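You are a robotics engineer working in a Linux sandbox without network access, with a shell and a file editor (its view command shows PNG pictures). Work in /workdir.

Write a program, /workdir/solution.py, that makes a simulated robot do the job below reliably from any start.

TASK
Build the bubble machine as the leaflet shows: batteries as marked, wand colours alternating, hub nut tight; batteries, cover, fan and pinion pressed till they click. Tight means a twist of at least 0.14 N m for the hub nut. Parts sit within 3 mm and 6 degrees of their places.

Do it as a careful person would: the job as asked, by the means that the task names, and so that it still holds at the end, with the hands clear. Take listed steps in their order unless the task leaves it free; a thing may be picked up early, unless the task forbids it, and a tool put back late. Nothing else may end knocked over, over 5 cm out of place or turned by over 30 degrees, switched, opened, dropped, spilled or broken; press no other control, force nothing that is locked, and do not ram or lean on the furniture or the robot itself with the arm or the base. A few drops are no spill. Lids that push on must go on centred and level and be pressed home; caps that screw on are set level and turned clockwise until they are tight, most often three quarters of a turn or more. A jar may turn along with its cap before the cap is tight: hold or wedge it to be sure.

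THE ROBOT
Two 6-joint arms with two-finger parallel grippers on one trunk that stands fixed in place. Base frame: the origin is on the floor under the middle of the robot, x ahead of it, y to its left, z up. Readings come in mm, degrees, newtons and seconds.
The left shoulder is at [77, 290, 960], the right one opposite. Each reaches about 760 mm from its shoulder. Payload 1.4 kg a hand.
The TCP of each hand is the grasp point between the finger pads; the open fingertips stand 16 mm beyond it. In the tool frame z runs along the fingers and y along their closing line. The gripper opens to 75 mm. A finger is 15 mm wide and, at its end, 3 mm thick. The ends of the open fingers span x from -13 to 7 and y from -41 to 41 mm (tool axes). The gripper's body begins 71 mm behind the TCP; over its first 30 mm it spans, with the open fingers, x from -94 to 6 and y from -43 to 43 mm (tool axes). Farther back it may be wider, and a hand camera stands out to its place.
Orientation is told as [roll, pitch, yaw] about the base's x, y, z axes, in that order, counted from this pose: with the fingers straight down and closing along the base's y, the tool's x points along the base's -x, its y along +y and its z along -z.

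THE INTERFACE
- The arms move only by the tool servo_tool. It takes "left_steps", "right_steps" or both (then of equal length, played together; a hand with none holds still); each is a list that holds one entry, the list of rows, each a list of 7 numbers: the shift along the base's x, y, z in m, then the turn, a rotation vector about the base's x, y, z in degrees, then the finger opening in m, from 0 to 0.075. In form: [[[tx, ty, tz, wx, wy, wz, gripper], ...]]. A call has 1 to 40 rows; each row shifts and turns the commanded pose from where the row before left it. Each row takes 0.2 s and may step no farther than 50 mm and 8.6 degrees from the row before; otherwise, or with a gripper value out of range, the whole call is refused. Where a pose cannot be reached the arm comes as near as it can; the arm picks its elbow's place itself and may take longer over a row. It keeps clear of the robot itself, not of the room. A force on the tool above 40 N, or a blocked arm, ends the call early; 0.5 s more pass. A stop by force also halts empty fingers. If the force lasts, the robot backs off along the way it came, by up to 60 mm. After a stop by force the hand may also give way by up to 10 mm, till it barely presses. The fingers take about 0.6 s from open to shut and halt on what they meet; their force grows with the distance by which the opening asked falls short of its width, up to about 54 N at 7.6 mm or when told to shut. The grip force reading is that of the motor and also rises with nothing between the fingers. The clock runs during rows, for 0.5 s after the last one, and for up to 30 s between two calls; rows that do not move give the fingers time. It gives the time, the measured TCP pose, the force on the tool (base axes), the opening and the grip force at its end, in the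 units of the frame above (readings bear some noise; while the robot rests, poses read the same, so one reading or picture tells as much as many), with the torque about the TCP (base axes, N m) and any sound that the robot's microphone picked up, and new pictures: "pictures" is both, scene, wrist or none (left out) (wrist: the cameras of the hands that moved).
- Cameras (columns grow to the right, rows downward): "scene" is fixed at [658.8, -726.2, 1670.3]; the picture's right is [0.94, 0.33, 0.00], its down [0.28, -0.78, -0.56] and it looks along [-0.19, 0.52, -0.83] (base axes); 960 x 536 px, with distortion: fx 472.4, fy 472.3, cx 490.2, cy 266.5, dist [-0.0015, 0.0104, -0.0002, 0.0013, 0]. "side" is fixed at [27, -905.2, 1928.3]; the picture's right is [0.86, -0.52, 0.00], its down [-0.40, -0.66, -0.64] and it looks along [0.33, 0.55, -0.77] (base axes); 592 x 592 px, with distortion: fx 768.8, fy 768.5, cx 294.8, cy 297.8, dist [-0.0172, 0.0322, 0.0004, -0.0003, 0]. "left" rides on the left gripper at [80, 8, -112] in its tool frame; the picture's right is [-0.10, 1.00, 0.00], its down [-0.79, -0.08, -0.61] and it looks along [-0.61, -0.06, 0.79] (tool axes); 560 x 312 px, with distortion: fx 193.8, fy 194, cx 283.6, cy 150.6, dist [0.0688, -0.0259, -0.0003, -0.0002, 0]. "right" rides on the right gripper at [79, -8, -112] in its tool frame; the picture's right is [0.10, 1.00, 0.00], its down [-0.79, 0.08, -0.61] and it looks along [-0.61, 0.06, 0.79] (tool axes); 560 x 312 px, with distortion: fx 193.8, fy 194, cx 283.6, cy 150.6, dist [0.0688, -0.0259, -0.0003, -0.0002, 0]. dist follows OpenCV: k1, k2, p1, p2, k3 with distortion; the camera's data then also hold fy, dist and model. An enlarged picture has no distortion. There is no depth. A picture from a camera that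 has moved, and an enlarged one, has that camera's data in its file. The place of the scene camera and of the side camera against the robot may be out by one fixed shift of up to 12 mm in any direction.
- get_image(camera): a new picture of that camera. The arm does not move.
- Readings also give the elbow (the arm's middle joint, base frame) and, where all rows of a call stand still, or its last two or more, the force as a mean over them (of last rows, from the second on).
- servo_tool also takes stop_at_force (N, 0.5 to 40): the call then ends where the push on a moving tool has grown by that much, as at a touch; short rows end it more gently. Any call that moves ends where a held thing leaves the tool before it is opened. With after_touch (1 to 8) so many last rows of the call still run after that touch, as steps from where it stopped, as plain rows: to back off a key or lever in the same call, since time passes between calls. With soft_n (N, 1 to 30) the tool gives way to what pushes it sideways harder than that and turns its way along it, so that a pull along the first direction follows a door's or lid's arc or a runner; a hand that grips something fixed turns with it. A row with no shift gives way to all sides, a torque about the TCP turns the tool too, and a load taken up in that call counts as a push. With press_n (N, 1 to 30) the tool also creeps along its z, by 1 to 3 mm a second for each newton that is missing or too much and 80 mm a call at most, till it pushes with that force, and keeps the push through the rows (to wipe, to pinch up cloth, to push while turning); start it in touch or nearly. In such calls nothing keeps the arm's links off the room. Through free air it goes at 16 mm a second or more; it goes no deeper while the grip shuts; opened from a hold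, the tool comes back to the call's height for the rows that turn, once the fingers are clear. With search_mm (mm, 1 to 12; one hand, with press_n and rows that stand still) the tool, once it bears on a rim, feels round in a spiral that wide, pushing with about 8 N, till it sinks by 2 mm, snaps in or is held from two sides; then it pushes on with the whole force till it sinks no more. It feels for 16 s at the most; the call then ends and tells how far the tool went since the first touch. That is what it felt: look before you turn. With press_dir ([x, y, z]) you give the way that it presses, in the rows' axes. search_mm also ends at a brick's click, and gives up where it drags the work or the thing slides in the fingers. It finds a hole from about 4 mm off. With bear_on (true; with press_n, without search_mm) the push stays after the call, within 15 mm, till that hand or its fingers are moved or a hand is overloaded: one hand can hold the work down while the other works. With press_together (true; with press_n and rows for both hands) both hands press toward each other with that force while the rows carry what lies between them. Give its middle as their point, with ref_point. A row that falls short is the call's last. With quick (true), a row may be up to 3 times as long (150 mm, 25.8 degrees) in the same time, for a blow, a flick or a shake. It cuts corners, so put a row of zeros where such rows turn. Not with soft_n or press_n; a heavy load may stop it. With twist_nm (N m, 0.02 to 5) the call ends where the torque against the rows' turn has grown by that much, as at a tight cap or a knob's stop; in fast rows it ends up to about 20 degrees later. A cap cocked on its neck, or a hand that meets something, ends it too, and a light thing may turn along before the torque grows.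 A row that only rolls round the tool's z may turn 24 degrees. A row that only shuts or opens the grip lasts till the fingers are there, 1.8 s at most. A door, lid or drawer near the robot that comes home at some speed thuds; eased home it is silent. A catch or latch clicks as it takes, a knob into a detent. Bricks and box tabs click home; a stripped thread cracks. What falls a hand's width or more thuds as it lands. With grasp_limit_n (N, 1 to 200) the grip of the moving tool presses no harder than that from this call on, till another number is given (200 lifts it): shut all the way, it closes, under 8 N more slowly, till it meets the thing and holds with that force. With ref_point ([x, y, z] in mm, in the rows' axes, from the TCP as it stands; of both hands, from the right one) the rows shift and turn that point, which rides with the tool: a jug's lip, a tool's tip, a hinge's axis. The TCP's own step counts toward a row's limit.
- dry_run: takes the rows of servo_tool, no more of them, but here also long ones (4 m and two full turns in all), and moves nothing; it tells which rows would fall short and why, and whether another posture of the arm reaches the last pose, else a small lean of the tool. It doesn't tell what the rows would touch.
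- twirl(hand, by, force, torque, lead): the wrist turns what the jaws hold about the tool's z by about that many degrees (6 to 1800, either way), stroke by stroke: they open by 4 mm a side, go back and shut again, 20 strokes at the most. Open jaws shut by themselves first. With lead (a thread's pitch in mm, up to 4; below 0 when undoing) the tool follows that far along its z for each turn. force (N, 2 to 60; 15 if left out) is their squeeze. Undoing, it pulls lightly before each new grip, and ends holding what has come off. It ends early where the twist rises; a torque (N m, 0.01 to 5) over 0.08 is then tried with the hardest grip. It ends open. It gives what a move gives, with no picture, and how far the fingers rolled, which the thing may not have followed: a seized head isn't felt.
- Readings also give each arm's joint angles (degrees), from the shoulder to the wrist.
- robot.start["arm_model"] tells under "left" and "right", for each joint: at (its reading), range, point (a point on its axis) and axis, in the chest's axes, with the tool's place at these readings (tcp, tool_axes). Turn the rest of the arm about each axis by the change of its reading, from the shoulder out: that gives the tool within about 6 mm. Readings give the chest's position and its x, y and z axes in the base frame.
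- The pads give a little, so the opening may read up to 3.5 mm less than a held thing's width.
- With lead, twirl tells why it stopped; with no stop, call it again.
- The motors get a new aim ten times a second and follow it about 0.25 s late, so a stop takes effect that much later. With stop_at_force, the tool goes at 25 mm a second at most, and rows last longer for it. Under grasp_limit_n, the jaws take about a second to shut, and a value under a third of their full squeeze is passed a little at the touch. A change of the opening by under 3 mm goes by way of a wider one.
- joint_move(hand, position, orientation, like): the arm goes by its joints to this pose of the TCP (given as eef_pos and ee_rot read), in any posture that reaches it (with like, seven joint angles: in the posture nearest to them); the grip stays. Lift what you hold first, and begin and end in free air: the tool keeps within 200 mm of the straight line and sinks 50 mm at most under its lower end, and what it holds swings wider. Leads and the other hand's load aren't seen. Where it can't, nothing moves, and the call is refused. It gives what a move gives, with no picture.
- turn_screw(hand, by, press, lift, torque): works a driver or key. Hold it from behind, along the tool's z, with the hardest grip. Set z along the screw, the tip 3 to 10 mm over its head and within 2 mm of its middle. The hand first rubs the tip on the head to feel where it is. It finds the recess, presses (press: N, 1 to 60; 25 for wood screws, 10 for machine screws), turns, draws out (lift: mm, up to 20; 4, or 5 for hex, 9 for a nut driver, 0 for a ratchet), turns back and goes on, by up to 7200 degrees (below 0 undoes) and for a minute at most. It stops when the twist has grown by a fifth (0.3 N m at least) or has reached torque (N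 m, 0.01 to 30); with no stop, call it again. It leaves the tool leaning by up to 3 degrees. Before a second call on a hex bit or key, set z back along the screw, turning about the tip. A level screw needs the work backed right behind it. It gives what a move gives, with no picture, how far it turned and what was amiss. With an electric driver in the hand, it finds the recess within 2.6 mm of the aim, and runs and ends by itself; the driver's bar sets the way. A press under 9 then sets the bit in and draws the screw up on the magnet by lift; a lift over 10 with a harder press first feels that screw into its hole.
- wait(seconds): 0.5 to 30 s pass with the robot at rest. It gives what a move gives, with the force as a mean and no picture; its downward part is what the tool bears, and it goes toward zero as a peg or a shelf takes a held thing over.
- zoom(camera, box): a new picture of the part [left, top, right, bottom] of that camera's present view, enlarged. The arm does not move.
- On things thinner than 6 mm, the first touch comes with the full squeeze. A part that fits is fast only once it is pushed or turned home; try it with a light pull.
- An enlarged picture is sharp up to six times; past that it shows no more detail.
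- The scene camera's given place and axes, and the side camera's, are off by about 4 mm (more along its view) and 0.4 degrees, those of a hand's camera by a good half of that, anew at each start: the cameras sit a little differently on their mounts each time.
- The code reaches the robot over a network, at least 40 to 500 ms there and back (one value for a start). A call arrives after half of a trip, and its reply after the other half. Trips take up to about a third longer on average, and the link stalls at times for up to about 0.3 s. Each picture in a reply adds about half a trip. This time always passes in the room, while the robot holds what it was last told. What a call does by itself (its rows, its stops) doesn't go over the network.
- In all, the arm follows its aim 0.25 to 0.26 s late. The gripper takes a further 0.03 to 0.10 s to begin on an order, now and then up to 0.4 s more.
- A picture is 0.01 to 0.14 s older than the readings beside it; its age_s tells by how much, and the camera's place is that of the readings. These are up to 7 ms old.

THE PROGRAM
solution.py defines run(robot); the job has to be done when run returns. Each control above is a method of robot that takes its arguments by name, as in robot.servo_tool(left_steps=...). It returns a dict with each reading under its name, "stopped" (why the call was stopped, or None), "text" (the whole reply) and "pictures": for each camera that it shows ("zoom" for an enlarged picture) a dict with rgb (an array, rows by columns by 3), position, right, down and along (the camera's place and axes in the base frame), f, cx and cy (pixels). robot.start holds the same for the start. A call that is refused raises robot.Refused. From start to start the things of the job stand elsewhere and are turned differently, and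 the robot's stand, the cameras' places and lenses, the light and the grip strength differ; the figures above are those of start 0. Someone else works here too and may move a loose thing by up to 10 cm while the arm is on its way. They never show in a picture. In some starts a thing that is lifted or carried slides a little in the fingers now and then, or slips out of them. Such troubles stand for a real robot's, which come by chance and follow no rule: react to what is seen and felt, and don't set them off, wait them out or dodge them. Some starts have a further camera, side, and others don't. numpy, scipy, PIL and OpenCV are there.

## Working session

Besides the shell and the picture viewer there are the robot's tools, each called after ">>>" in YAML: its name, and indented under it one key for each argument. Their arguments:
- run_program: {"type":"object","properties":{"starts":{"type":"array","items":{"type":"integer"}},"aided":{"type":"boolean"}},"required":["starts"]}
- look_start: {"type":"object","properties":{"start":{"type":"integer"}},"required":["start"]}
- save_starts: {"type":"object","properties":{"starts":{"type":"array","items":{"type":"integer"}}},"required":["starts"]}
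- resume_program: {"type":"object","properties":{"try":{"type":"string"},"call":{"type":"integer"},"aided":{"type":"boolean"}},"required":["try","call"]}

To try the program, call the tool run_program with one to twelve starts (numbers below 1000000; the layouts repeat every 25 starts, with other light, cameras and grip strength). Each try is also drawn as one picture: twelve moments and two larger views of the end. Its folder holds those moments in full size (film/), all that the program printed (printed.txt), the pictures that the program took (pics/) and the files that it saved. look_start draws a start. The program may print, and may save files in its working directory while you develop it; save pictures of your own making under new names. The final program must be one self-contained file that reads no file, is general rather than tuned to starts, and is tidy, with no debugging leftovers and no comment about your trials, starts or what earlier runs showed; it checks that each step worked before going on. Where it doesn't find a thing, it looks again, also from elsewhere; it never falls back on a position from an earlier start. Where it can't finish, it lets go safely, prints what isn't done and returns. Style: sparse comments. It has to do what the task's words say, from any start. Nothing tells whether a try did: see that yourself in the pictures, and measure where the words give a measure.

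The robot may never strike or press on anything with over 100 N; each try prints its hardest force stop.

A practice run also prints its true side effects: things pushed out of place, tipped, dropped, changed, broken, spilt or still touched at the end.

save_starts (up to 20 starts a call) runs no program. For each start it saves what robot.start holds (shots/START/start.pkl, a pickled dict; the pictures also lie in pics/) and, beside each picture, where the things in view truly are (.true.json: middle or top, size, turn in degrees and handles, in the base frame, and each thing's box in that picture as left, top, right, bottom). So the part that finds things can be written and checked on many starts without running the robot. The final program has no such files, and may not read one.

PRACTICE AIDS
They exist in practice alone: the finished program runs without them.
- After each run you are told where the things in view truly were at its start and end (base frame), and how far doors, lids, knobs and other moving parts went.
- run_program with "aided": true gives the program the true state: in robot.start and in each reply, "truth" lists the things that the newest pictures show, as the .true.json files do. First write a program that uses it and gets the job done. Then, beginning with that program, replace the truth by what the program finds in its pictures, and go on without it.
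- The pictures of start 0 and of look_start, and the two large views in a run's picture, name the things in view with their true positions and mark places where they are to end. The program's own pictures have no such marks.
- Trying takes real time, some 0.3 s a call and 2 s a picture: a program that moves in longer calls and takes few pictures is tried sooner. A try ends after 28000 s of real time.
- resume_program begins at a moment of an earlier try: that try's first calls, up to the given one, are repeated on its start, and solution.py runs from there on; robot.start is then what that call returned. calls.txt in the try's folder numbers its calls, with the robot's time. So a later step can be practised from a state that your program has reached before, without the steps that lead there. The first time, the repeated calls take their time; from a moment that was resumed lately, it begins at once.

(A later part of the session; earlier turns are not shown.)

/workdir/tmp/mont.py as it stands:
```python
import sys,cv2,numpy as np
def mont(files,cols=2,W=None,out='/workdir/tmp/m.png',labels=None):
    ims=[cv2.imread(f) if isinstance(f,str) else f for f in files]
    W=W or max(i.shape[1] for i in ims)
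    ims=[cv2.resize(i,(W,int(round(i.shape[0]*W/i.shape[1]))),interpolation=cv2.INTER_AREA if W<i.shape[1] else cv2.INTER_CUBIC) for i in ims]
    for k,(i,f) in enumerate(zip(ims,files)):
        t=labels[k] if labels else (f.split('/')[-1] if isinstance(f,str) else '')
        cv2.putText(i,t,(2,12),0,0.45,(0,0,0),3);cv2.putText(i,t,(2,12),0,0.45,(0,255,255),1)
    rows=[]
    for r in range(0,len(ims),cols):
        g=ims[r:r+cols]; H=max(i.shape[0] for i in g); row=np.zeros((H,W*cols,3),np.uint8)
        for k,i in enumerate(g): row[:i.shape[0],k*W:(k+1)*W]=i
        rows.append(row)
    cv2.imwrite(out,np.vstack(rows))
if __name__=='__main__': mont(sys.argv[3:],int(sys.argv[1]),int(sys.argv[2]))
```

```bash
cd /workdir && cat src/f_arm.py src/c_parts.py
```

```text
# ---------------------------------------------------------------- an arm

class Setback(Exception):
    """A step went wrong and may be tried again; place tells where a lost part was last."""

    def __init__(self, why, place=None):
        super().__init__(why)
        self.place = place


class Impasse(Exception):
    """A step cannot be done."""


class Arm:
    """Drives one arm by its joints, making up for friction, and learns where its tool truly is."""

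    STIFFNESS = np.array([1.5, 1.5, 1.5, 0.21, 0.21, 0.21])  # N m per degree
    PLAY = 0.14  # backlash of the first joint, either way

    def __init__(self, robot, hand, both):
        self.robot, self.hand, self.both = robot, hand, both
        self.command = self.read_pose(robot.start)
        self.q = joints(hand, self.command)
        # How far each joint's aim runs ahead of it, backward and forward.
        self.trail = np.array([[-0.25, -0.9, -0.7, -0.42, -0.33, -0.26], [0.25, 0.78, 0.45, 0.35, 0.33, 0.26]])
        self.told_mount = inv(self.command) @ View(robot.start["pictures"][hand]).T
        self.mount = self.told_mount
        self.forget()
        self.opening = 75.0
        self.load = None
        self.heard = ""
        self.note(robot.start)

    def forget(self):
        """The flaws are six joint offsets, a shift of the whole arm and the wrist's sag."""
        self.flaws, self.nudge = np.zeros(10), np.eye(4)
        self.doubt = np.diag(np.array([0.5, 0.5, 0.5, 4, 3, 4, 25, 25, 10, 0.7]) ** 2)

    def read_pose(self, reply):
        T = shift(*reply[self.hand + "_eef_pos"])
        T[:3, :3] = Rotation.from_euler("xyz", reply[self.hand + "_ee_rot"], degrees=True).as_matrix()
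        return T @ DOWN

    def note(self, reply):
        self.motors = joints(self.hand, self.read_pose(reply))
        self.q = np.r_[np.clip(self.q[0], self.motors[0] - self.PLAY, self.motors[0] + self.PLAY), self.motors[1:]]
        self.heard += "".join(line for line in reply["text"].splitlines() if line.startswith("heard"))
        self.width = reply[self.hand + "_width"]
        self.force = np.array(reply.get(self.hand + "_mean force", reply[self.hand + "_ft_force"]), float)
        self.moment = np.array(reply[self.hand + "_moment"], float)

    def offsets(self, q, flaws):
        return flaws[:6] + np.multiply.outer(np.sin(np.radians(q[..., 1:4].sum(-1))), (0, 0, 0, flaws[9], 0, 0))

    def pose(self, q=None, flaws=None):
        q, flaws = self.q if q is None else q, self.flaws if flaws is None else flaws
        return self.nudge @ shift(*flaws[6:9]) @ forward(self.hand, q + self.offsets(q, flaws))

    def solve(self, T):
        q = joints(self.hand, shift(*-self.flaws[6:9]) @ inv(self.nudge) @ T)
        return q - self.offsets(q - self.flaws[:6], self.flaws)

    def jacobian(self, q, point):
        T = self.pose(q) @ shift(*point)
        return np.array([gap(T, self.pose(q + 0.01 * e) @ shift(*point)) for e in np.eye(6)]).T / 0.01

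    def learn(self, T, covariance):
        """Corrects the flaws by a measured pose of the tool."""
        self.nudge = np.eye(4)
        now = self.pose()
        slopes = np.array([gap(now, self.pose(flaws=self.flaws + 0.01 * e)) for e in np.eye(10)]).T / 0.01
        noise = covariance + np.diag([1.2, 1.2, 1.2, 0.25, 0.25, 0.2]) ** 2
        gain = self.doubt @ slopes.T @ inv(slopes @ self.doubt @ slopes.T + noise)
        self.flaws = self.flaws + gain @ gap(now, T)
        self.doubt = self.doubt - gain @ slopes @ self.doubt

    def assume(self, T):
        """Takes a measured pose for true, as long as the tool stays about here."""
        self.nudge = T @ inv(self.pose()) @ self.nudge

    def held(self):
        return Thing(self.load.kind, self.pose() @ self.load.T)

    def between_pads(self, thing):
        """Whether both finger pads would touch a thing in this pose."""
        pads = [[(x, side * self.width / 2, z) for x in (-5, 1, 7) for z in (-4, 3, 10, 16)] for side in (-1, 1)]
        return abs(thing.kind.shape.distance(carry(inv(thing.T) @ self.pose(), pads))).min(1).max() < 2.5 or thing.kind is HUB

    def bones(self, q=None):
        """Points along the middle of the arm's links, of the hand and of its camera."""
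        q = self.q if q is None else q
        shoulder = shift(*SHOULDER[self.hand] + self.flaws[6:9]) @ rz(q[0])
        elbow = shoulder @ shift(20) @ ry(q[1]) @ shift(z=UPPER)
        hand = carry(self.pose(q), [WRIST, (75, 0, -120), (-65, 0, -90), (0, 0, -20)])
        chain = np.array([pos(shoulder), pos(elbow), pos(elbow @ ry(q[2] - 90) @ shift(245, 0, 60)), *hand])
        return np.linspace(chain[:-1], chain[1:], 5, axis=1)

    def facing(self, point, yaw, lean, distance, above=0.0):
        """The tool's pose in which its camera has a point in the middle of its picture, or by a share above."""
        T = tool(point, yaw, lean)
        return shift(*point - carry(T @ self.mount, (0, -above * distance, distance))) @ T

    def off_trunk(self, T):
        """How far the fingers and the camera stay ahead of the robot's trunk."""
        x, _, z = np.moveaxis(np.array([pos(T), pos(T @ self.told_mount)]) - self.flaws[6:9], -1, 0)
        return (x - 194 + np.interp(z, (885, 920, 1040, 1140), (0, 35, 35, 135))).min(0)

    def spare(self, T):
        """Roughly how many degrees the arm has to spare in a pose."""
        return np.minimum(slack(self.solve(T)), 2 + self.off_trunk(T) / 2)

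    def within_reach(self, T):
        """The pose itself or, where the arm cannot take it, the next best at the same height."""
        for _ in range(60):
            q = self.solve(T)
            swing = rz(q[0])[:3, :3]
            if q[2] < LOWEST[2] + 3:
                T = moved(T, np.r_[-4 * swing[:, 0], 0, 0, 0])
            elif q[3] > HIGHEST[3] - 1.5:
                T = moved(T, np.r_[0, 0, 0, -1.5 * swing[:, 1]])
            elif self.off_trunk(T) < -3:
                T = shift(3) @ T
            else:
                break
        return T

    def drive(self, aims, rest=0, **options):
        """Plays these joint aims, then rows that stand still. The robot takes rows to 0.1 mm and 0.01 degrees."""
        rows = []
        for aim in aims:
            goal = forward(self.hand, np.clip(aim, LOWEST, HIGHEST))
            step = gap(self.command, goal)
            for n in range(int(max(norm(step[:3]) / 48, norm(step[3:]) / 8.3)) + 1, 0, -1):
                step = gap(self.command, goal) / n
                rows.append(np.r_[step[:3].round(1), step[3:].round(2)])
                self.command = moved(self.command, rows[-1])
        rows = [[*(row[:3] / 1000).tolist(), *row[3:].tolist(), float(self.opening) / 1000]
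                for row in rows + [np.zeros(6)] * rest]
        for first in range(0, len(rows), 40):
            reply = self.robot.servo_tool(**{self.hand + "_steps": [rows[first:first + 40]]}, **options)
            self.note(reply)
            left = "left the tool" in reply["text"]
            if reply["stopped"]:
                for arm in self.both:
                    arm.command = arm.read_pose(reply)
            elif "out of reach" in reply["text"]:
                self.reset_command(reply)
            if self.load and (left or self.width < 1.5):
                place, self.load = self.held().middle, None
                raise Setback("it slipped out of the fingers", place)
            if reply["stopped"] and left:
                done = np.argmin([abs(aim - self.motors).max() for aim in aims] or [0])
                return self.drive(aims[done:], rest, **options)
            if reply["stopped"] or aims and "out of reach" in reply["text"]:
                raise Setback(reply["stopped"] or "the arm cannot go there")

    def reset_command(self, reply):
        """After rows that fell short the commanded pose is unknown, so it is set anew."""
        self.command = self.read_pose(reply)
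        self.note(self.robot.joint_move(hand=self.hand, position=reply[self.hand + "_eef_pos"],
                                        orientation=reply[self.hand + "_ee_rot"], like=reply[self.hand + "_joint angles"]))

    def follow(self, path, push=None, rest=0, **options):
        """Moves through joint angles, each led by its friction; push gives further torques for each."""
        if any(carry(self.pose(q), PAD)[2] < TABLE - 8 for q in path):
            raise Setback("the way leads into the table")
        aims, way, before = [], np.zeros(6), self.q
        for k, q in enumerate(path):
            q = q + (0 if push is None else push[k] / self.STIFFNESS)
            way = np.clip(way + (q - before) / 0.04, -1, 1)
            aims.append(q + self.trail.mean(0) + way * ((self.trail[1] - self.trail[0]) / 2 + self.PLAY * np.eye(6)[0]))
            before = q
        self.drive(aims, rest, **options)
        if push is None and norm(self.force) < 2.5:
            for j in np.flatnonzero(abs(way) == 1):
                side = int(way[j] > 0)
                self.trail[side, j] += 0.25 * np.clip(aims[-1][j] - self.motors[j] - self.trail[side, j], -0.4, 0.4)

    def line(self, start, end, pace):
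        step = gap(start, end)
        n = int(max(norm(step[:3]) / pace, norm(step[3:]) / 5)) + 1
        return [self.solve(self.within_reach(moved(start, step * (k + 1) / n))) for k in range(n)]

    def glide(self, path):
        """The same way, cut into rows that start and end gently."""
        poses = [self.pose(q) for q in path]
        steps = np.array([gap(a, b) for a, b in zip(poses, poses[1:])])
        paces = [norm(steps[:, :3], axis=1) / 24, norm(steps[:, 3:], axis=1) / 5, abs(np.diff(path, axis=0))[:, :4].max(1) / 3.5]
        rows = np.r_[0, np.cumsum(np.max(paces, 0))]
        marks = rows[-1] * np.sin(np.linspace(0, np.pi / 2, int(rows[-1] + min(2 * rows[-1], 2)) + 2)[1:]) ** 2
        return list(np.array([np.interp(marks, rows, angles) for angles in np.transpose(path)]).T)

    def go(self, T, point=PAD, pace=12.0, rest=0):
        """Moves straight. The wrist sticks over small angles, so there the big joints alone place the point."""
        path = np.array(self.line(self.pose(), T, pace))
        wanted = carry(self.pose(path[-1]), point)
        goal = np.where(abs(path[-1] - self.q) < (0, 0, 0, 0.4, 0.4, 0.4), self.q, path[-1])
        goal[:3] += np.linalg.solve(self.jacobian(goal, point)[:3, :3], wanted - carry(self.pose(goal), point))
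        if abs(goal - path[-1]).max() < 1:
            path += np.outer(np.arange(1, len(path) + 1) / len(path), goal - path[-1])
        self.follow(path, rest=rest)

    def push(self, point, force, path, **options):
        """Presses a point of the tool down along a path, with a force in N or with what the soft joints allow."""
        torques = [-np.degrees(force) / 1000 * self.jacobian(q, point)[2] for q in path]
        give = self.jacobian(path[-1], np.zeros(3)) @ (torques[-1] / self.STIFFNESS)
        excess = max(1, norm(give[:3]) / 85, norm(give[3:]) / 14)
        # The robot takes an aim that runs far ahead within one call for a blocked arm.
        if norm(give[:3]) / excess > 45 + norm(pos(self.command) - pos(forward(self.hand, self.motors))):
            self.follow(path[:1], np.array(torques) / excess / 2, 2)
        self.follow(path, np.array(torques) / excess, 2, **options)

    def relax(self):
        self.drive([self.q + self.trail.mean(0)], 2)

    def grip(self, opening, **options):
        self.opening = float(np.clip(opening, 0, 75))
        self.drive([], 2, **options)

    def look(self, points=None, border=6.0):
        """A picture from the hand's camera, enlarged round these points if any."""
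        if points is None:
            picture = self.robot.get_image(camera=self.hand)["pictures"][self.hand]
        else:
            wide = View(self.robot.start["pictures"][self.hand])
            wide.T = self.pose() @ self.mount
            picture = self.robot.zoom(camera=self.hand, box=wide.box(points, border))["pictures"]["zoom"]
        view = View(picture)
        view.T, view.doubt = self.pose() @ self.mount, 2.5
        self.mask_hand(view)
        return view

    def mask_hand(self, view):
        levels = (16.5, 2, -11.6, -18, -36, -52, -71)
        for side, pair in itertools.product((-1, 1), zip(levels, levels[1:])):
            view.cover(carry(self.pose(), [(x, side * (self.width / 2 + y), z) for z in pair
                                           for x in (finger_section(z)[0], 7) for y in (0.7, finger_section(z)[1] + 0.5)]))
        view.cover(carry(self.pose(), list(itertools.product((-94, 7), (-62, 62), (-68, -110)))))

    def mask_arm(self, view):
        ball = 55 * unit(np.array(list(itertools.product((-1, 0, 1), repeat=3))))
        for bone in self.bones():
            view.cover(np.vstack([bone[0] + ball, bone[-1] + ball]))

    def find_fingers(self):
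        """Measures where the camera sits on the hand, from the open fingers' outline."""
        views = [self.look(carry(self.pose(), [(0, side * 42, 16), (0, side * 42, -25)])) for side in (-1, 1)]
        views.insert(0, self.look())
        for view in views:
            view.T, view.blind[:] = self.told_mount, 0
        fit = Fit(views, [(FINGERS, np.eye(4))], self.told_mount, [2, 2, 3, 0.2, 0.2, 0.2])
        fit.search(14, [np.array([0, 0, z, 0, 0, 0]) for z in range(-9, 10, 3)])
        if fit.score > 0.4:
            self.mount = inv(fit.change()) @ self.told_mount
        return fit.score > 0.4
# ---------------------------------------------------------------- the kit

DECK = 19.0


def base_shape():
    s = Shape().box((-62, -102, -16), (76, 168, 0), 4.0)
    s.tube(27.5, 0, 6, 0, 62, 24.5).tube(30, 0, 6, 0, -62, 27.1).tube(15.5, 0, 9, 0, -62, 12.5)
    s.tube(17.5, 0, 9, 49.45, 25.2, 14.5)
    s.tube(10, 0, 26).tube(4, 26, 82.5).tube(7, 0, 26, 43).tube(3, 26, 45.2, 43)
    for side in (-1, 1):
        s.box((-23, 126.75 + side * 27.55, 0), (23, 129.25 + side * 27.55, 15.3))
        s.box((side * 13 - 3.1, 101.7, 0), (side * 13 + 3.1, 154.3, 0.6))
        for x, y in itertools.product((side * 4, side * 22), (109, 147)):
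            s.box((x - 1.2, y - 1.9, 0), (x + 1.2, y + 1.9, 8.6))
    for y, across, along in ((149.4, 1.05, 5.5), (106.7, 1.05, 5.5), (106.7, 5.5, 1.05)):
        s.line(*[(-37 + i * across, y + j * along, 0) for i, j in ((-1, -1), (1, -1), (1, 1), (-1, 1), (-1, -1))])
    return s


def motor_shape(r, height):
    s = Shape(0.8).tube(r, 0.9, 4).tube(r, 4, 23).solid(r - 1, 0, 24).circle(r - 1, 24)
    return s.tube(3.9, 24, 26).tube(1.9, 26, height - 0.1)


def gear_shapes(teeth, hub, height, bore):
    pitch = teeth / 2
    shapes = Shape().tube(pitch + 0.2, 0, 6), Shape(0.5).solid(pitch - 0.7, 0, 6)
    root, tip = pitch - 1.2, pitch + 0.85
    tooth = [(root, -1, 6), (tip, -0.5, 6), (tip, -0.5, 0), (tip, 0.5, 0), (tip, 0.5, 6), (root, 1, 6)]
    for k in range(teeth):
        corners = carry(rz(k * 360 / teeth), tooth)
        shapes[1].line(*corners).line(corners[1], corners[4])
    for s in shapes:
        s.tube(hub, 6, height, bore=bore)
    return shapes if bore else tuple(s.circle(hub - 0.8, height + 0.9) for s in shapes)


def duct_shape():
    s = Shape().tube(26.5, 1.2, 49.2).solid(25.5, 0, 50).circle(26, 50).circle(23.3, 50).circle(23.8, 0)
    for r in (6, 12, 18):
        s.circle(r - 0.9, 50).circle(r + 0.9, 50)
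    return s


def wand_shapes():
    shapes = [Shape(0.8).box((-6, -6, 1), (6, 6, 16)).box((6, -2.5, 1), (26.4, 2.5, 15)).solid(15, 1, 3.5, 41, 0, 12)
              .circle(12, 1, 41).circle(12, 3.5, 41) for _ in range(2)]
    return shapes[0].circle(15.3, 3.5, 41), shapes[1]


def hub_shape():
    s = Shape().tube(38.5, 0, 10)
    half = [(37.8, 3.2), (27.6, 3.2), (27.6, 6.7), (14.5, 6.7)]
    for k in range(6):
        s.line(*carry(rz(60 * k), [(x, y, 10) for x, y in half] + [(x, -y, 10) for x, y in half[::-1]]))
        s.line(*carry(rz(60 * k), [(4.4, -2.55, 10), (4.4, 2.55, 10)]))
    return s


def finger_shape():
    s = Shape(0.6)
    corners = [(7, 17.17, -36), (7, 9.58, -18), (7, 6.97, -11.65), (6.5, 2.55, 15), (6, 0.1, 16), (-4.3, 0, 16),
               (-16.9, 0, 2), (-50, 1.95, -36.8)]
    for side in (-1, 1):
        s.line(*[(x, side * (37.5 + y), z) for x, y, z in corners])
    return s


Grip = collections.namedtuple("Grip", "tool width room cost firm")


def grips(width, heights, x=0.0, across=0.0, leans=(-35, 60), room=5.0, cost=0.0, firm=True, short=0.0):
    """Tool poses on an upright part, with the fingertips down to these heights; the first is the best."""
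    found = []
    leans = [*range(leans[0], 45, 5), *np.arange(45, leans[1] + 1, 2.5)]
    for height, yaw, lean in itertools.product(heights, (across, across + 180), leans):
        T = tool(carry(shift(x) @ rz(yaw), (-short, 0, 0)), yaw, lean) @ shift(*-PAD)
        T = shift(z=height - carry(T, TIP)[:, 2].min()) @ T
        found.append(Grip(T, width, room, cost + 0.25 * abs(height - heights[0]), firm))
    return found


def tip_grips(width, height, short=4.0, across=0.0):
    """Grips for a part that lies far off; they only serve to bring it nearer."""
    return grips(width, [height], across=across, leans=(40, 65), cost=4, firm=False, short=short)


def lying(r, middle=0.0):
    """The pose of a round part on its side."""
    return shift(-middle, 0, r) @ ry(90)


class Kind:
    """A sort of part. It looks the same after a turn of period degrees about its z (0: after any turn).

    Shapes are the outline from afar and from near; entry is how far above its seat it can first touch;
    side is the radius and the z on which it lies when toppled;
    touches are points at which a fingertip can hook it (on a round part, x leads away from the robot).
    """

    def __init__(self, name, shapes, colours, holds=(), entry=0.0, period=0, rest=np.eye(4), side=None, clicks=False,
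                 teeth=0, touches=()):
        self.shape, self.detail = shapes if isinstance(shapes, tuple) else (shapes, shapes)
        self.name, self.colours, self.entry, self.period = name, colours, entry, period
        self.rests, self.clicks, self.teeth, self.touches = [rest], clicks, teeth, touches
        self.grips = [grip._replace(tool=inv(rest) @ grip.tool) for grip in holds]
        if side:
            self.rests.append(lying(*side))
            self.grips += [grip._replace(tool=inv(lying(*side)) @ grip.tool)
                           for grip in grips(2 * side[0], [side[0] - 5], cost=1, firm=False)]
        self.phases = np.arange(-2, 2) * 90 / teeth if teeth else range(-24, 25, 6) if period == 60 else [0]
        self.turns = rz(np.arange(0, 360, period or 10))
        self.points = self.shape.edges(np.array([300.0, 200.0, 100.0]))[0][::3]
        self.middle = (self.points.min(0) + self.points.max(0)) / 2
        self.radius = norm(self.points - self.middle, axis=1).max()

    def nearest(self, T, other):
        """Of the poses that look like T, the one turned most like other."""
        M = inv(T) @ other
        angle = np.degrees(np.arctan2(M[1, 0] - M[0, 1], M[0, 0] + M[1, 1]))
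        return T @ rz(angle - wrap(angle, self.period) if self.period else angle)

    def yaws(self, rest, step):
        """The headings in which a part that rests so looks different."""
        return np.arange(0, 360 if abs(rest[2, 2]) < 0.99 else max(self.period, 1), step)


FINGERS = finger_shape()
WAND_GRIPS = grips(5, (6.5, 8.5), 17) + grips(12, (7.5, 9), cost=0.5) + grips(32.4, (7.5, 9), 10.2, 90, cost=1.5)
SHAFT_GRIPS = grips(4, (27.5,), cost=2, firm=False)
WAND_TOUCHES = [(41, 0, 1), (0, 0, 16)]
BASE = Kind("base", base_shape(), ["plain"], period=360, rest=shift(z=DECK))
BATTERY = Kind("battery", Shape(0.8).tube(7.1, -24.2, 24.2).circle(7.1, 9.6).tube(2.3, 24.7, 25.8),
               ["navy", "copper", "orange"], grips(14, (2.5, 3.5)), 15, rest=lying(7), clicks=True)
COVER = Kind("cover", Shape().box((-32.35, -26.6, -1.4), (32.35, 26.6, 22.3), 1.9), ["purple"],
             grips(54, [9]) + grips(65, [9], across=90, cost=0.5) + tip_grips(54, 14, 27) + tip_grips(65, 14, 22, 90),
             16, 180, clicks=True)
GEAR_MOTOR = Kind("gear motor", motor_shape(14, 36), ["plain"], grips(28, (11.5, 14, 17)) + SHAFT_GRIPS, 9, side=(14, 12))
FAN_MOTOR = Kind("fan motor", motor_shape(12, 34), ["plain"], grips(24, (11.5, 14, 17)) + SHAFT_GRIPS, 9, side=(12, 12))
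PINION = Kind("pinion", gear_shapes(18, 6.5, 16, 0), ["plain"], grips(13, (8, 10)) + tip_grips(13, 10), 10, clicks=True,
              teeth=18, side=(9.8, 3))
FAN = Kind("fan", Shape().tube(22, 0.3, 12, bore=20.1).solid(20, 0, 10).circle(5, 14), ["red"],
           grips(44, (3, 5)) + tip_grips(44, 6), 8, clicks=True, touches=[(0, 0, 14), (-10, 0, 12)])
CUP = Kind("wick holder", Shape().tube(24, 1.3, 30, bore=21.3).solid(22, 0, 3).tube(13.65, 3, 14.8, bore=11.55),
           ["teal"], grips(48, (14, 20)) + tip_grips(48, 22), 6, side=(24, 15))
DUCT = Kind("fan duct", duct_shape(), ["blue"], grips(53, (30, 38)) + tip_grips(53, 40), 38, side=(26.5, 25))
LARGE_GEAR = Kind("large gear", gear_shapes(52, 11, 26, 4.3), ["orange", "copper"], grips(22, (11, 15)) + tip_grips(22, 18),
                  58, teeth=52, touches=[(19, 0, 23)])
SMALL_GEAR = Kind("small gear", gear_shapes(34, 8, 18, 3.15), ["green"], grips(16, (8.5, 11)) + tip_grips(16, 11), 20,
                  teeth=34, touches=[(16, 0, 15)])
WICK = Kind("foam wick", Shape(0.8).tube(11, 1.5, 44.5).solid(9.5, 0, 46).circle(9.5, 46), ["plain"],
            grips(22, (31, 35)) + tip_grips(22, 36), 11, side=(11, 28))
HUB = Kind("wand hub", hub_shape(), ["purple"], grips(29, [6], across=90, leans=(20, 55), room=4), 32, 60,
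           touches=[(0, 0, 10), (21, 0, 10)])
PINK = Kind("pink wand", wand_shapes(), ["pink"], WAND_GRIPS, 7, 360, touches=WAND_TOUCHES)
YELLOW = Kind("yellow wand", wand_shapes(), ["yellow"], WAND_GRIPS, 7, 360, touches=WAND_TOUCHES)
NUT = Kind("hub nut", Shape().tube(25, 0, 2.4).solid(14.4, 2, 17).circle(13.5, 18.5), ["green"],
           grips(30, (6.5, 8.5)) + tip_grips(30, 11), 3, touches=[(22, 0, 16)])
KINDS = [BATTERY, COVER, GEAR_MOTOR, FAN_MOTOR, PINION, FAN, CUP, DUCT, LARGE_GEAR, SMALL_GEAR, WICK, HUB, PINK,
         YELLOW, NUT]

# The leaflet's order: each part, what it goes on and its pose on that.
STEPS = [*[(BATTERY, BASE, shift(x, 128.3, 8.9) @ rz(-90) @ ry(90)) for x in (13, -13)],
         (COVER, BASE, shift(0, 128, 0.4) @ rz(90)), (GEAR_MOTOR, BASE, shift(49.45, 25.2)), (FAN_MOTOR, BASE, shift(0, -62)),
         (PINION, GEAR_MOTOR, shift(z=26)), (FAN, FAN_MOTOR, shift(z=26)), (CUP, BASE, shift(0, 62)),
         (DUCT, BASE, shift(0, -62)), (LARGE_GEAR, BASE, shift(z=26)), (SMALL_GEAR, BASE, shift(43, 0, 26)),
         (WICK, CUP, shift(z=3.8)), (HUB, BASE, shift(z=52) @ rz(90)),
         *[((PINK, YELLOW)[k % 2], HUB, rz(60 * k) @ shift(21, 0, 2.8)) for k in (5, 4, 0, 3, 1, 2)],
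         (NUT, BASE, shift(z=79.9))]
THREAD_LENGTH = 7.5
TIGHT = 0.14
```

```bash
cd /workdir && cat src/g_plan.py && sed -n 95,172p src/a_geom.py
```

```text
# ---------------------------------------------------------------- planning grasps

STRETCHED = KINK + 26  # with the elbow straighter than this the hand cannot be placed finely


class Station:
    """A pose of a part, with the cost of each way in which each arm can hold it there and lift it clear."""

    def __init__(self, kind, T, arms, things, seat=False, holds=None):
        self.T, self.things, self.seat, self.grips = T, things, seat, holds or kind.grips
        self.tools = T @ kind.turns[:, None] @ np.array([grip.tool for grip in self.grips])
        self.points = carry(T, kind.points[::1 + len(kind.points) // 50])
        rise = 15 + seat * kind.entry
        steep = (self.tools[..., 2, 2] < -0.45) & (abs(self.tools[..., 2, 1]) < 0.36)
        steep &= np.array([grip.firm or not seat for grip in self.grips])
        tools = self.tools[steep]
        lean = np.degrees(np.arcsin(-tools[:, 2, 0]))
        self.costs = {}
        self.checked = np.zeros(steep.shape, bool)
        for arm in arms:
            q = arm.solve(tools)
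            spare = np.minimum(arm.spare(tools), arm.spare(shift(z=rise) @ tools))
            cost = ((lean - 10) / 22) ** 2 + (q[:, 5] / 80) ** 2 + 25 * tools[:, 2, 1] ** 2 + 10 / np.maximum(spare, 1)
            cost += ((60 if seat else 35) / np.maximum(q[:, 2] - KINK, 12)) ** 2 + 8 * (q[:, 2] < STRETCHED)
            cost += seat * (q[:, 4] / 30) ** 2
            self.costs[arm] = np.full(steep.shape, np.inf)
            self.costs[arm][steep] = np.where(spare > 2.5, cost, np.inf)

    def check(self, arm, index, least=0.7):
        """Makes sure that the cheapest turn of a grip leaves the hand and its view clear; tells whether that was known."""
        known = True
        while True:
            turn = self.costs[arm][:, index].argmin()
            if self.checked[turn, index] or np.isinf(self.costs[arm][turn, index]):
                return known
            grip = self.grips[index]
            points = carry(self.tools[turn, index], hand_points(grip.width + (3.5 if self.seat else 2 * grip.room)))
            margins = (clearance(points, self.things) / HAND_MARGIN).min()
            cost = np.inf if margins < least else 2 * max(2.6 - margins, 0) ** 2
            if margins >= least:
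                eye = pos(self.tools[turn, index] @ arm.mount) + 10 * UP
                cost += 10 * max(hidden(self.points, eye, self.things).mean() - 0.1 - 0.15 * self.seat, 0)
            for costs in self.costs.values():
                costs[turn, index] += cost
            self.checked[turn, index], known = True, False

    def tool(self, arm, index):
        return self.tools[self.costs[arm][:, index].argmin(), index]


class Move(collections.namedtuple("Move", "arm grip take give station cost")):
    @property
    def stretched(self):
        return self.arm.solve(self.take)[2] < STRETCHED


def route(kind, stations, arms):
    """The cheapest chain of moves from the first station to the last; empty if there is none."""
    own = np.array([grip.cost for grip in kind.grips]) + 5
    while True:
        best = np.array([[station.costs[arm].min(0) for arm in arms] for station in stations])
        total, came = np.r_[0.0, np.full(len(stations) - 1, np.inf)], {}
        for _ in range(4):
            leaving = total[:, None, None] + best
            arriving = (leaving.min(0) + own + best).reshape(len(stations), -1)
            for b in np.flatnonzero(arriving.min(1) < total):
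                side, index = divmod(arriving[b].argmin(), len(own))
                total[b], came[b] = arriving[b].min(), (leaving[:, side, index].argmin(), arms[side], index)
        moves, known, b = [], True, len(stations) - 1
        while b in came:
            a, arm, index = came[b]
            known &= stations[a].check(arm, index) & stations[b].check(arm, index)
            moves.insert(0, Move(arm, kind.grips[index], stations[a].tool(arm, index), stations[b].tool(arm, index),
                                 stations[b], total[b]))
            b = a
        if known:
            return moves


def free_places(area, things, radius):
    """Roomy places on the table: some that both arms reach and some near each."""
    low, high = area.min(0), area.max(0)
    grid = np.array([(x, y, TABLE + 8) for x in np.arange(low[0], high[0], 12) for y in np.arange(low[1], high[1], 12)
                     if cv2.pointPolygonTest(area, (float(x), float(y)), False) >= 0])
    room = np.min([thing.kind.shape.distance(carry(inv(thing.T), grid)) for thing in things], 0) - radius
    reach = [norm((grid - SHOULDER[hand])[:, :2], axis=1) for hand in HANDS]
    places = []
    for distance in (np.maximum(*reach), np.maximum(*reach), *reach):
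        merit = np.minimum(room, 35) - abs(distance - 430) / 5 - 1e3 * (room < 8)
        for place in places:
            merit -= 1e3 * (norm(grid[:, :2] - place, axis=1) < 50)
        if merit.max() > -500:
            places.append(grid[merit.argmax(), :2])
    return places


def resting_poses(thing, things, area):
    """Poses in which a thing could be set down on the table: the right way up, or as it lies."""
    kind = thing.kind
    return [shift(*place, TABLE) @ rz(yaw) @ shift(*-carry(rest, kind.middle)[:2]) @ rest
            for place in free_places(area, things, kind.radius) for rest in kind.rests
            if rest is kind.rests[0] or rest[2, :3] @ thing.T[2, :3] > 0.9 for yaw in kind.yaws(rest, 30)]


def plan(thing, seat, arms, things, area):
    """How to bring a thing to its seat: in one move, or by way of the table, where it is gripped anew."""
    kind = thing.kind
    ends = [Station(kind, thing.T, arms, things), Station(kind, seat, arms, things, True)]
    moves = route(kind, ends, arms)
    if moves and moves[-1].cost < 16:
        return moves
    stops = [Station(kind, T, arms, things) for T in resting_poses(thing, things, area)]
    return route(kind, [ends[0], *stops, ends[1]], arms)


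def plan_fetch(thing, arms, things, area):
    """The best single move that brings a thing to a free place near the robot, if there is any."""
    here = Station(thing.kind, thing.T, arms, things)
    routes = [route(thing.kind, [here, Station(thing.kind, T, arms, things)], arms) for T in resting_poses(thing, things, area)]
    return sorted(sum(routes, []), key=lambda move: move.cost)[:1]


def best_pose(arm, poses, things, seat=False):
    """Of these poses for the held part and their look-alikes, the one that suits the arm best."""
    grip = Grip(inv(arm.load.T), arm.width + 1, 2, 0, True)
    stations = [Station(arm.load.kind, T, [arm], things, seat, [grip]) for T in poses]
    for station in stations:
        station.check(arm, 0, -1.2)
    best = min(stations, key=lambda station: station.costs[arm].min(), default=None)
    if best is None or np.isinf(best.costs[arm].min()):
        raise Setback("it sits badly in the fingers")
    return best.tool(arm, 0) @ arm.load.T


def hook(arm, point, spin, thing, things):
    """The easiest pose, if any, in which the shut fingers, spun so about the tool's z, touch a point of a thing."""
    shut, poses = hand_points(0), []
    for lean in np.arange(20, 68, 1.5):
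        T = tool(point, heading(point - SHOULDER[arm.hand]), lean) @ rz(spin)
        tips = carry(T, shut[shut[:, 2] > 15.9])
        poses.append(shift(*point - tips[tips[:, 2] < tips[:, 2].min() + 0.5].mean(0)) @ T)
    spare = arm.spare(shift(z=10) @ np.array(poses))
    for k in np.argsort(-spare)[:(spare > 6).sum()]:
        points = carry(poses[k], shut[shut[:, 2] < 0])
        if clearance(points, things).min() > 3 and clearance(points, [thing]).min() > 1:
            return [(100 / spare[k] + abs(spin) / 60, poses[k])]
    return []


def plan_drag(thing, arms, things, attempt=0):
    """An arm, the pose in which its shut fingers hook a thing, and the pose to which they rake it."""
    kind, shut = thing.kind, hand_points(0)
    hooks, ways = [], []
    for arm, (rank, touch) in itertools.product(arms, enumerate(kind.touches)):
        turns = kind.turns if kind.period else [rz(heading(thing.middle - SHOULDER[arm.hand]) - yaw_of(thing.T))]
        for turned, spin in itertools.product(turns, (0, -65, 65, -80, 80, -90, 90, -100, 100)):
            hooks += [(cost + 3 * ((rank - attempt) % len(kind.touches)), arm, T)
                      for cost, T in hook(arm, carry(thing.T @ turned, touch), spin, thing, things)]
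    for cost, arm, T in sorted(hooks, key=lambda each: each[0])[:10]:
        inward = heading(SHOULDER[arm.hand] - pos(T))
        for angle in range(-60, 61, 15) if kind.period else (-20, -10, 0, 10, 20):
            room = 12.0
            for length in range(10, 111, 10):
                pull = carry(rz(inward + angle), (length, 0, 0))
                steeper = carry(rz(inward), (0, -min(0.3 * length * np.cos(np.radians(angle)), 15), 0))
                end = moved(T @ shift(z=16), np.r_[pull, steeper]) @ shift(z=-16)
                points = np.vstack([carry(end, shut[shut[:, 2] < 0]), carry(thing.T, kind.points) + pull + 12 * UP])
                room = min(room, clearance(points, things).min())
                if room < 1:
                    break
                ways.append((length * np.cos(np.radians(angle)) + 3 * room - 10 * cost, arm, T, end))
    return max(ways, key=lambda way: way[0])[1:] if ways else None

# ---------------------------------------------------------------- the arms' kinematics

DOWN = np.diag([-1.0, 1.0, -1.0, 1.0])
SHOULDER = {"left": np.array([60.0, 300.0, 960.0]), "right": np.array([60.0, -300.0, 960.0])}
UPPER, FORE, KINK = 264.0, np.hypot(245, 60), np.degrees(np.arctan2(60, 245))
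WRIST = np.array([-44.0, 0.0, -166.3])
LOWEST = np.array([-100, -60, KINK + 3, -87, -87, -117])
HIGHEST = np.array([100, 116, 165, 87, 87, 117])


def forward(hand, q):
    return (shift(*SHOULDER[hand]) @ rz(q[0]) @ shift(20) @ ry(q[1]) @ shift(z=UPPER) @ ry(q[2] - 90)
            @ shift(245, 0, 60) @ ry(q[3] - 90) @ shift(z=-74) @ rx(q[4]) @ rz(q[5]) @ DOWN @ shift(*-WRIST))


def joints(hand, T):
    """Joint angles for one tool pose or an array of them; out of reach the elbow reads under KINK."""
    w = pos(T) + T[..., :3, :3] @ WRIST - SHOULDER[hand]
    swing = heading(w)
    M = rz(-swing) @ T @ DOWN
    pitch = np.arctan2(M[..., 0, 2], M[..., 2, 2])
    x = np.hypot(w[..., 0], w[..., 1]) - 20 + 74 * np.sin(pitch)
    z = w[..., 2] + 74 * np.cos(pitch)
    d = np.hypot(x, z)
    bend = np.arccos(np.clip((d * d - UPPER ** 2 - FORE ** 2) / (2 * UPPER * FORE), -1, 1))
    raised = np.arccos(np.clip((d * d + UPPER ** 2 - FORE ** 2) / (2 * UPPER * d), -1, 1))
    shoulder = np.degrees(np.arctan2(x, z) - raised)
    elbow = np.degrees(bend) + KINK - np.maximum(d - UPPER - FORE, 0)
    return np.stack([swing, shoulder, elbow, np.degrees(pitch) + 180 - shoulder - elbow,
                     -np.degrees(np.arcsin(np.clip(M[..., 1, 2], -1, 1))),
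                     np.degrees(np.arctan2(M[..., 1, 0], M[..., 1, 1]))], -1)


def slack(q):
    """How many degrees the tightest joint is from its end."""
    return np.minimum(q - LOWEST, HIGHEST - q).min(-1)


def tool(point, yaw, lean=0.0, roll=0.0):
    """A tool pose whose fingers lean from straight down toward the heading yaw."""
    return shift(*point) @ rz(yaw) @ ry(-np.asarray(lean)) @ rx(roll) @ DOWN




PAD = np.array([0.5, 0.0, 10.0])
TIP = np.array([[7.0, 0.0, 16.0], [-4.3, 0.0, 16.0]])


def finger_section(z):
    """The front edge's x and the thickness of a finger at this z of the tool."""
    return (np.interp(z, (-52, -36.8, 2, 16), (-94, -50, -16.9, -4.3)),
            np.interp(z, (-65, -36, -18, -11.6, 16), (28, 17.2, 9.6, 7, 2.6)))


def hand_cloud():
    """Points on the shut hand, each with the side toward which it opens."""
    rows = []
    for z in 16 - 87 * np.linspace(0, 1, 20) ** 1.5:
        front, thick = finger_section(z)
        step = min(2.3 + (16 - z) / 8, 7)
        section = list(itertools.product(np.linspace(front, 7, int((7 - front) / step) + 2), (0, thick)))
        section += [(7, y) for y in np.arange(step, thick, step)]
        rows += [(x, side * y, z, side) for x, y in section for side in (-1, 1)]
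    for low, high in (((-94, -48, -101), (6, 48, -71)), ((75, -20, -134), (99, 20, -108)),
                      ((-16, -12, -127), (75, 12, -117)), ((-12, -30, -250), (-10, 30, -101))):
        grid = itertools.product(*(np.linspace(a, b, (b - a) // 8 + 2) for a, b in zip(low, high)))
        rows += [(x, y, z, 0) for x, y, z in grid if x == high[0] or abs(y) == high[1] or z == high[2]]
    return np.array(rows)


HAND = hand_cloud()
HAND_MARGIN = np.clip(1 + norm(HAND[:, :3] - PAD, axis=1) / 25, 0, 4)


def hand_points(opening):
    return HAND[:, :3] + np.outer(HAND[:, 3], (0, opening / 2, 0))
```

```bash
cd /workdir && grep -c STROKE runs/02[13]_*/log.txt; for r in runs/02[13]_*; do echo $r $(grep STROKE $r/log.txt | awk '{print $NF}' | uniq | tr '\n' ' '); done; cat rg.sh; cat tmp/ed.py
```

```text
runs/021_start1/log.txt:16
runs/021_start10/log.txt:26
runs/021_start11/log.txt:27
runs/021_start13/log.txt:0
runs/021_start16/log.txt:0
runs/021_start19/log.txt:0
runs/021_start3/log.txt:25
runs/021_start4/log.txt:0
runs/021_start5/log.txt:0
runs/021_start7/log.txt:0
runs/021_start8/log.txt:16
runs/021_start9/log.txt:26
runs/023_start14/log.txt:14
runs/023_start15/log.txt:14
runs/023_start29/log.txt:14
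runs/023_start30/log.txt:0
runs/023_start32/log.txt:16
runs/023_start41/log.txt:14
runs/023_start44/log.txt:14
runs/023_start6/log.txt:0
runs/021_start1 41
runs/021_start10 41
runs/021_start11 41
runs/021_start13
runs/021_start16
runs/021_start19
runs/021_start3 41
runs/021_start4
runs/021_start5
runs/021_start7
runs/021_start8 41
runs/021_start9 41
runs/023_start14 41
runs/023_start15 41
runs/023_start29 41
runs/023_start30
runs/023_start32 39 40
runs/023_start41 41
runs/023_start44 41
runs/023_start6
#!/bin/bash
# rg.sh run from to [width] [exclude]
awk -v a=$2 -v b=$3 '{n=substr($1,2)+0; if(n>=a&&n<=b)print}' /workdir/runs/$1/log.txt | grep -vE "SAID stops so far: [0-9]+(, the hardest at [0-9]+ N)?$|${5:-pick miss}" | sed 's/ sd\[.*//; s/np.float64//g; s/array//g; s/  */ /g; s/\[ /[/g; s/^\[\([0-9]*\) [0-9]*s\]/\1/; s/score //; s/\(\.[0-9]\)[0-9]\([] ]\)\([^n]\)/\1\2\3/g' | cut -c1-${4:-130}
def sub(f,*pairs):
    f='/workdir/src/'+f; s=open(f).read()
    for a,b in pairs:
        if isinstance(a,tuple):
            i=s.index(a[0]); j=s.index(a[1],i) if a[1] else len(s); s=s[:i]+b+s[j:]
        else:
            assert s.count(a)==1,(f,a,s.count(a)); s=s.replace(a,b)
    open(f,'w').write(s)
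```

```bash
cd /workdir && grep -n -E "STROKE|SETBACK" runs/023_start32/log.txt | cut -c1-80 | head -30; cat tmp/dev.py
```

```text
300:[314 458s] SETBACK something has been moved
760:[722 1020s] SETBACK it lies farther off than it seemed
889:[839 1205s] SETBACK something has been moved
943:[894 1278s] STROKE 28.40 39
952:[911 1312s] STROKE 0.00 39
953:[911 1312s] SETBACK the grip missed
961:[926 1329s] STROKE 29.00 40
969:[943 1360s] STROKE 29.00 40
978:[961 1394s] STROKE 28.10 40
986:[977 1426s] STROKE 28.40 40
994:[994 1459s] STROKE 29.00 40
1006:[1010 1490s] STROKE 29.00 40
1014:[1026 1519s] STROKE 28.70 40
1020:[1038 1547s] STROKE 28.10 40
1025:[1050 1575s] STROKE 28.70 40
1030:[1064 1606s] STROKE 29.00 40
1039:[1079 1636s] STROKE 28.70 40
1044:[1094 1668s] STROKE 28.10 40
1052:[1107 1698s] STROKE 28.40 40
1059:[1123 1731s] STROKE 29.00 40
import glob,json,pickle,sys,time,os
sys.path.insert(0,'/workdir/tmp')
for _f in sorted(glob.glob('/workdir/src/[a-y]_*.py')): exec(compile(open(_f).read(),_f,'exec'))
from mont import mont
np.set_printoptions(precision=2,suppress=True,linewidth=170)
def loadpic(f):
    f=f[:-4] if f.endswith('.png') else f
    c=json.load(open(f+'.json')); c['rgb']=cv2.imread(f+'.png')[:,:,::-1]; return c
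def load(f): return View(loadpic(f))
def draw(view,bodies,blockers=(),k=2,crop=None,col=(0,0,255)):
    im=cv2.resize(view.rgb[:,:,::-1],None,fx=k,fy=k,interpolation=cv2.INTER_CUBIC)
    b=cv2.resize(view.blind,None,fx=k,fy=k,interpolation=cv2.INTER_NEAREST)
    cv2.drawContours(im,cv2.findContours(b,cv2.RETR_LIST,cv2.CHAIN_APPROX_NONE)[0],-1,(255,128,0),1)
    if not bodies: return im
    p,t=outline(view,bodies,blockers); u=(view.project(p)+.5)*k-.5
    for x,y in u: cv2.circle(im,(int(x*16),int(y*16)),12,col,-1,cv2.LINE_AA,4)
    if crop and len(u):
        c=(u.min(0)+u.max(0))/2; r=int((u.max(0)-u.min(0)).max()/2*crop)+4
        im=cv2.getRectSubPix(im,(2*r,2*r),(float(c[0]),float(c[1])))
    return im
def shapefit(make,par,obs,fixed=(),its=(1.5,1.0,0.7,0.5,0.4,0.35,0.35),psig=3.0):
    """obs: list of dict(views,T,frame,sigma)"""
    names=[n for n in par if n not in fixed]; p0=dict(par)
    fits=[Fit(o['views'],[(make(par),o['T'])],o.get('frame',o['T']),o['sigma']) for o in obs]
    for f,o in zip(fits,obs): f.d=o.get('d',np.zeros(6)).copy()
    for w in its:
        S=make(par); Sp=[make({**par,n:par[n]+1e-4}) for n in names]
        H=np.eye(len(names))/psig**2; g=-np.array([par[n]-p0[n] for n in names])/psig**2
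        for f,o in zip(fits,obs):
            f.bodies=[(S,o['T'])]; f.refine((w,)); T=f.placed()[0][1]; rows=[]
            for v in f.views:
                eye=carry(inv(T),pos(v.T)); p,t=S.edges(eye); P=carry(T,p)
                keep=v.shows(v.project(P))&~S.hides(p,eye)
                if keep.sum()<5: continue
                P=P[keep];px,nr=trace(v,P,t[keep]@T[:3,:3].T); sc=v.scale(P); band=np.hypot(w*sc,.7)
                off,cl=nearest_edges(v.tensor(),px,nr,band); wt=cl*np.exp(-.5*(off/band)**2)/(6*(.09+(.15*sc)**2))
                J=[]
                for s2 in Sp:
                    p2=s2.edges(eye)[0]
                    J.append(((v.project(carry(T,p2[keep]))-px)*nr).sum(1)/1e-4 if len(p2)==len(p) else np.zeros(len(px)))
                rows.append(np.c_[f._slopes(v,P,px,nr),np.array(J).T,off,wt])
            if not rows: continue
            rows=np.vstack(rows);A=rows[:,:-2];N=A.T@(A*rows[:,-1:]);b=A.T@(rows[:,-2]*rows[:,-1]);N[:6,:6]+=f.prior;b[:6]-=f.prior@f.d
            X=N[6:,:6]@inv(N[:6,:6]);H+=N[6:,6:]-X@N[:6,6:];g+=b[6:]-X@b[:6]
        dp=np.linalg.solve(H,g)
        for n,x in zip(names,dp): par[n]+=x
    S=make(par)
    for f,o in zip(fits,obs): f.bodies=[(S,o['T'])]; f.refine((.5,.35))
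    print(' '.join(f'{n}={par[n]:.2f}({s:.2f})' for n,s in zip(names,np.sqrt(np.diag(inv(H))))),'scores',np.array([f.score for f in fits]))
    return fits
if os.path.exists('/workdir/tmp/m.png'): os.remove('/workdir/tmp/m.png')
def piclist(run): return [f for f in sorted(glob.glob(run+'/pics/*.png'),key=lambda f:int(os.path.basename(f).split('_')[0])) if '/000_' not in f]
def readpose(st,h):
    T=shift(*st[h+'_eef_pos']);T[:3,:3]=Rotation.from_euler('xyz',st[h+'_ee_rot'],degrees=True).as_matrix();return T@DOWN
def plot(series,size=(300,200),title=''):
    im=np.full((size[1],size[0],3),255,np.uint8);A=np.vstack(series);lo,hi=A.min(0),A.max(0)+1e-9
    for s,c in zip(series,[(0,0,0),(0,0,255),(255,0,0),(0,150,0),(200,0,200),(0,160,200),(150,150,0)]*3):
        u=((np.array(s)-lo)/(hi-lo)*[size[0]-10,-(size[1]-24)]+[5,size[1]-5]).astype(np.int32);cv2.polylines(im,[u],False,c,1,cv2.LINE_AA)
        for x in u: cv2.circle(im,tuple(int(k) for k in x),1,c,-1)
    cv2.putText(im,f'{title} x{lo[0]:.1f}..{hi[0]:.1f} y{lo[1]:.2f}..{hi[1]:.2f}',(2,12),0,.4,(0,0,0));return im
def truthpose(t):
    T=shift(*t['centre'][:2],t['foot_top_z'][0])@rz(t['yaw'])
    if t['name']=='battery': return shift(*t['centre'])@rz(t['yaw'])@ry(90)
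    if 'bubble' in t['name']: return T@shift(-25)
    return T
def truth(n): return [(t['name'],truthpose(t)) for t in json.load(open(glob.glob(f'/workdir/shots/{n}/pics/*scene.true.json')[0]))['things']]
KN={k.name:k for k in KINDS};KN['yellow bubble wand']=YELLOW;KN['pink bubble wand']=PINK
SHAPES={n:k.shape for n,k in KN.items()}
KN['base']=BASE
def log(*a): pass
class Run:
    def __init__(s,name):
        s.dir=glob.glob(f'/workdir/runs/{name}')[0]; s.L=pickle.load(open(s.dir+'/log.pkl','rb'))
        s.files=dict(zip([c[0] for c in s.L['calls'] if c[1] in('zoom','get_image')][::-1],piclist(s.dir)[::-1]))
    def pic(s,n): return load(s.files[n])
    def shape(s,k): return FINGERS if k[0]=='fingers' else (KN[k[0]].detail if k[1] else KN[k[0]].shape)
    def fit(s,i):
        r=s.L['fits'][i]; V=[]
        for n,T,b in r['views']:
            v=s.pic(n); v.T=T; v.blind=cv2.imdecode(b,0); V.append(v)
        f=Fit(V,[(s.shape(k),T) for k,T in r['bodies']],r['frame'],np.ones(6),[(s.shape(k),T) for k,T in r['blockers']]); f.prior=r['prior']; f.d=r['d']; f.score=r['score']; return f
    def show(s,i,**k):
        f=s.fit(i); out=[draw(v,f.placed(),f.blockers,**k) for v in f.views]
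        for im in out: cv2.putText(im,str(i),(5,im.shape[0]//12),0,im.shape[0]/400,(255,255,255),max(1,im.shape[0]//250))
        return out
    def state(s,n=None): return pickle.loads(s.L['states'][n or max(s.L['states'])])
def jointlog(R,h):
    """per servo call: n, list of commanded joints per row, motors after, reply"""
    n=int(R.dir.split('start')[1]); st=R.L.get('start') or pickle.load(open(f'/workdir/shots/{n}/start.pkl','rb'))
    T=readpose(st,h); out=[]
    for k,name,a,r in R.L['calls']:
        if name=='servo_tool' and h+'_steps' in a:
            Q=[]
            for row in a[h+'_steps'][0]:
                T=moved(T,np.r_[np.array(row[:3])*1000,row[3:6]]); Q.append(joints(h,T))
            out.append((k,np.array(Q),joints(h,readpose(r,h)),r))
            if r['stopped']: T=readpose(r,h)
    return out
def canon(h,q):
    s=1 if h=='right' else -1
    return np.array([s*q[0],q[1],q[3],q[4],-s*(q[5]-90),-s*q[6]])
ff=lambda v:' '.join(f'{x:6.2f}' for x in v)
def obs(R,name,tags=('measure',),sigma=(2,2,1.5,.4,.4,0)):
    o=[]
    for i,r in enumerate(R.L['fits']):
        if r['tag'] in tags and r['bodies'][0][0][0]==name:
            f=R.fit(i); o.append(dict(views=f.views,T=f.placed()[0][1],sigma=sigma))
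    return o
```

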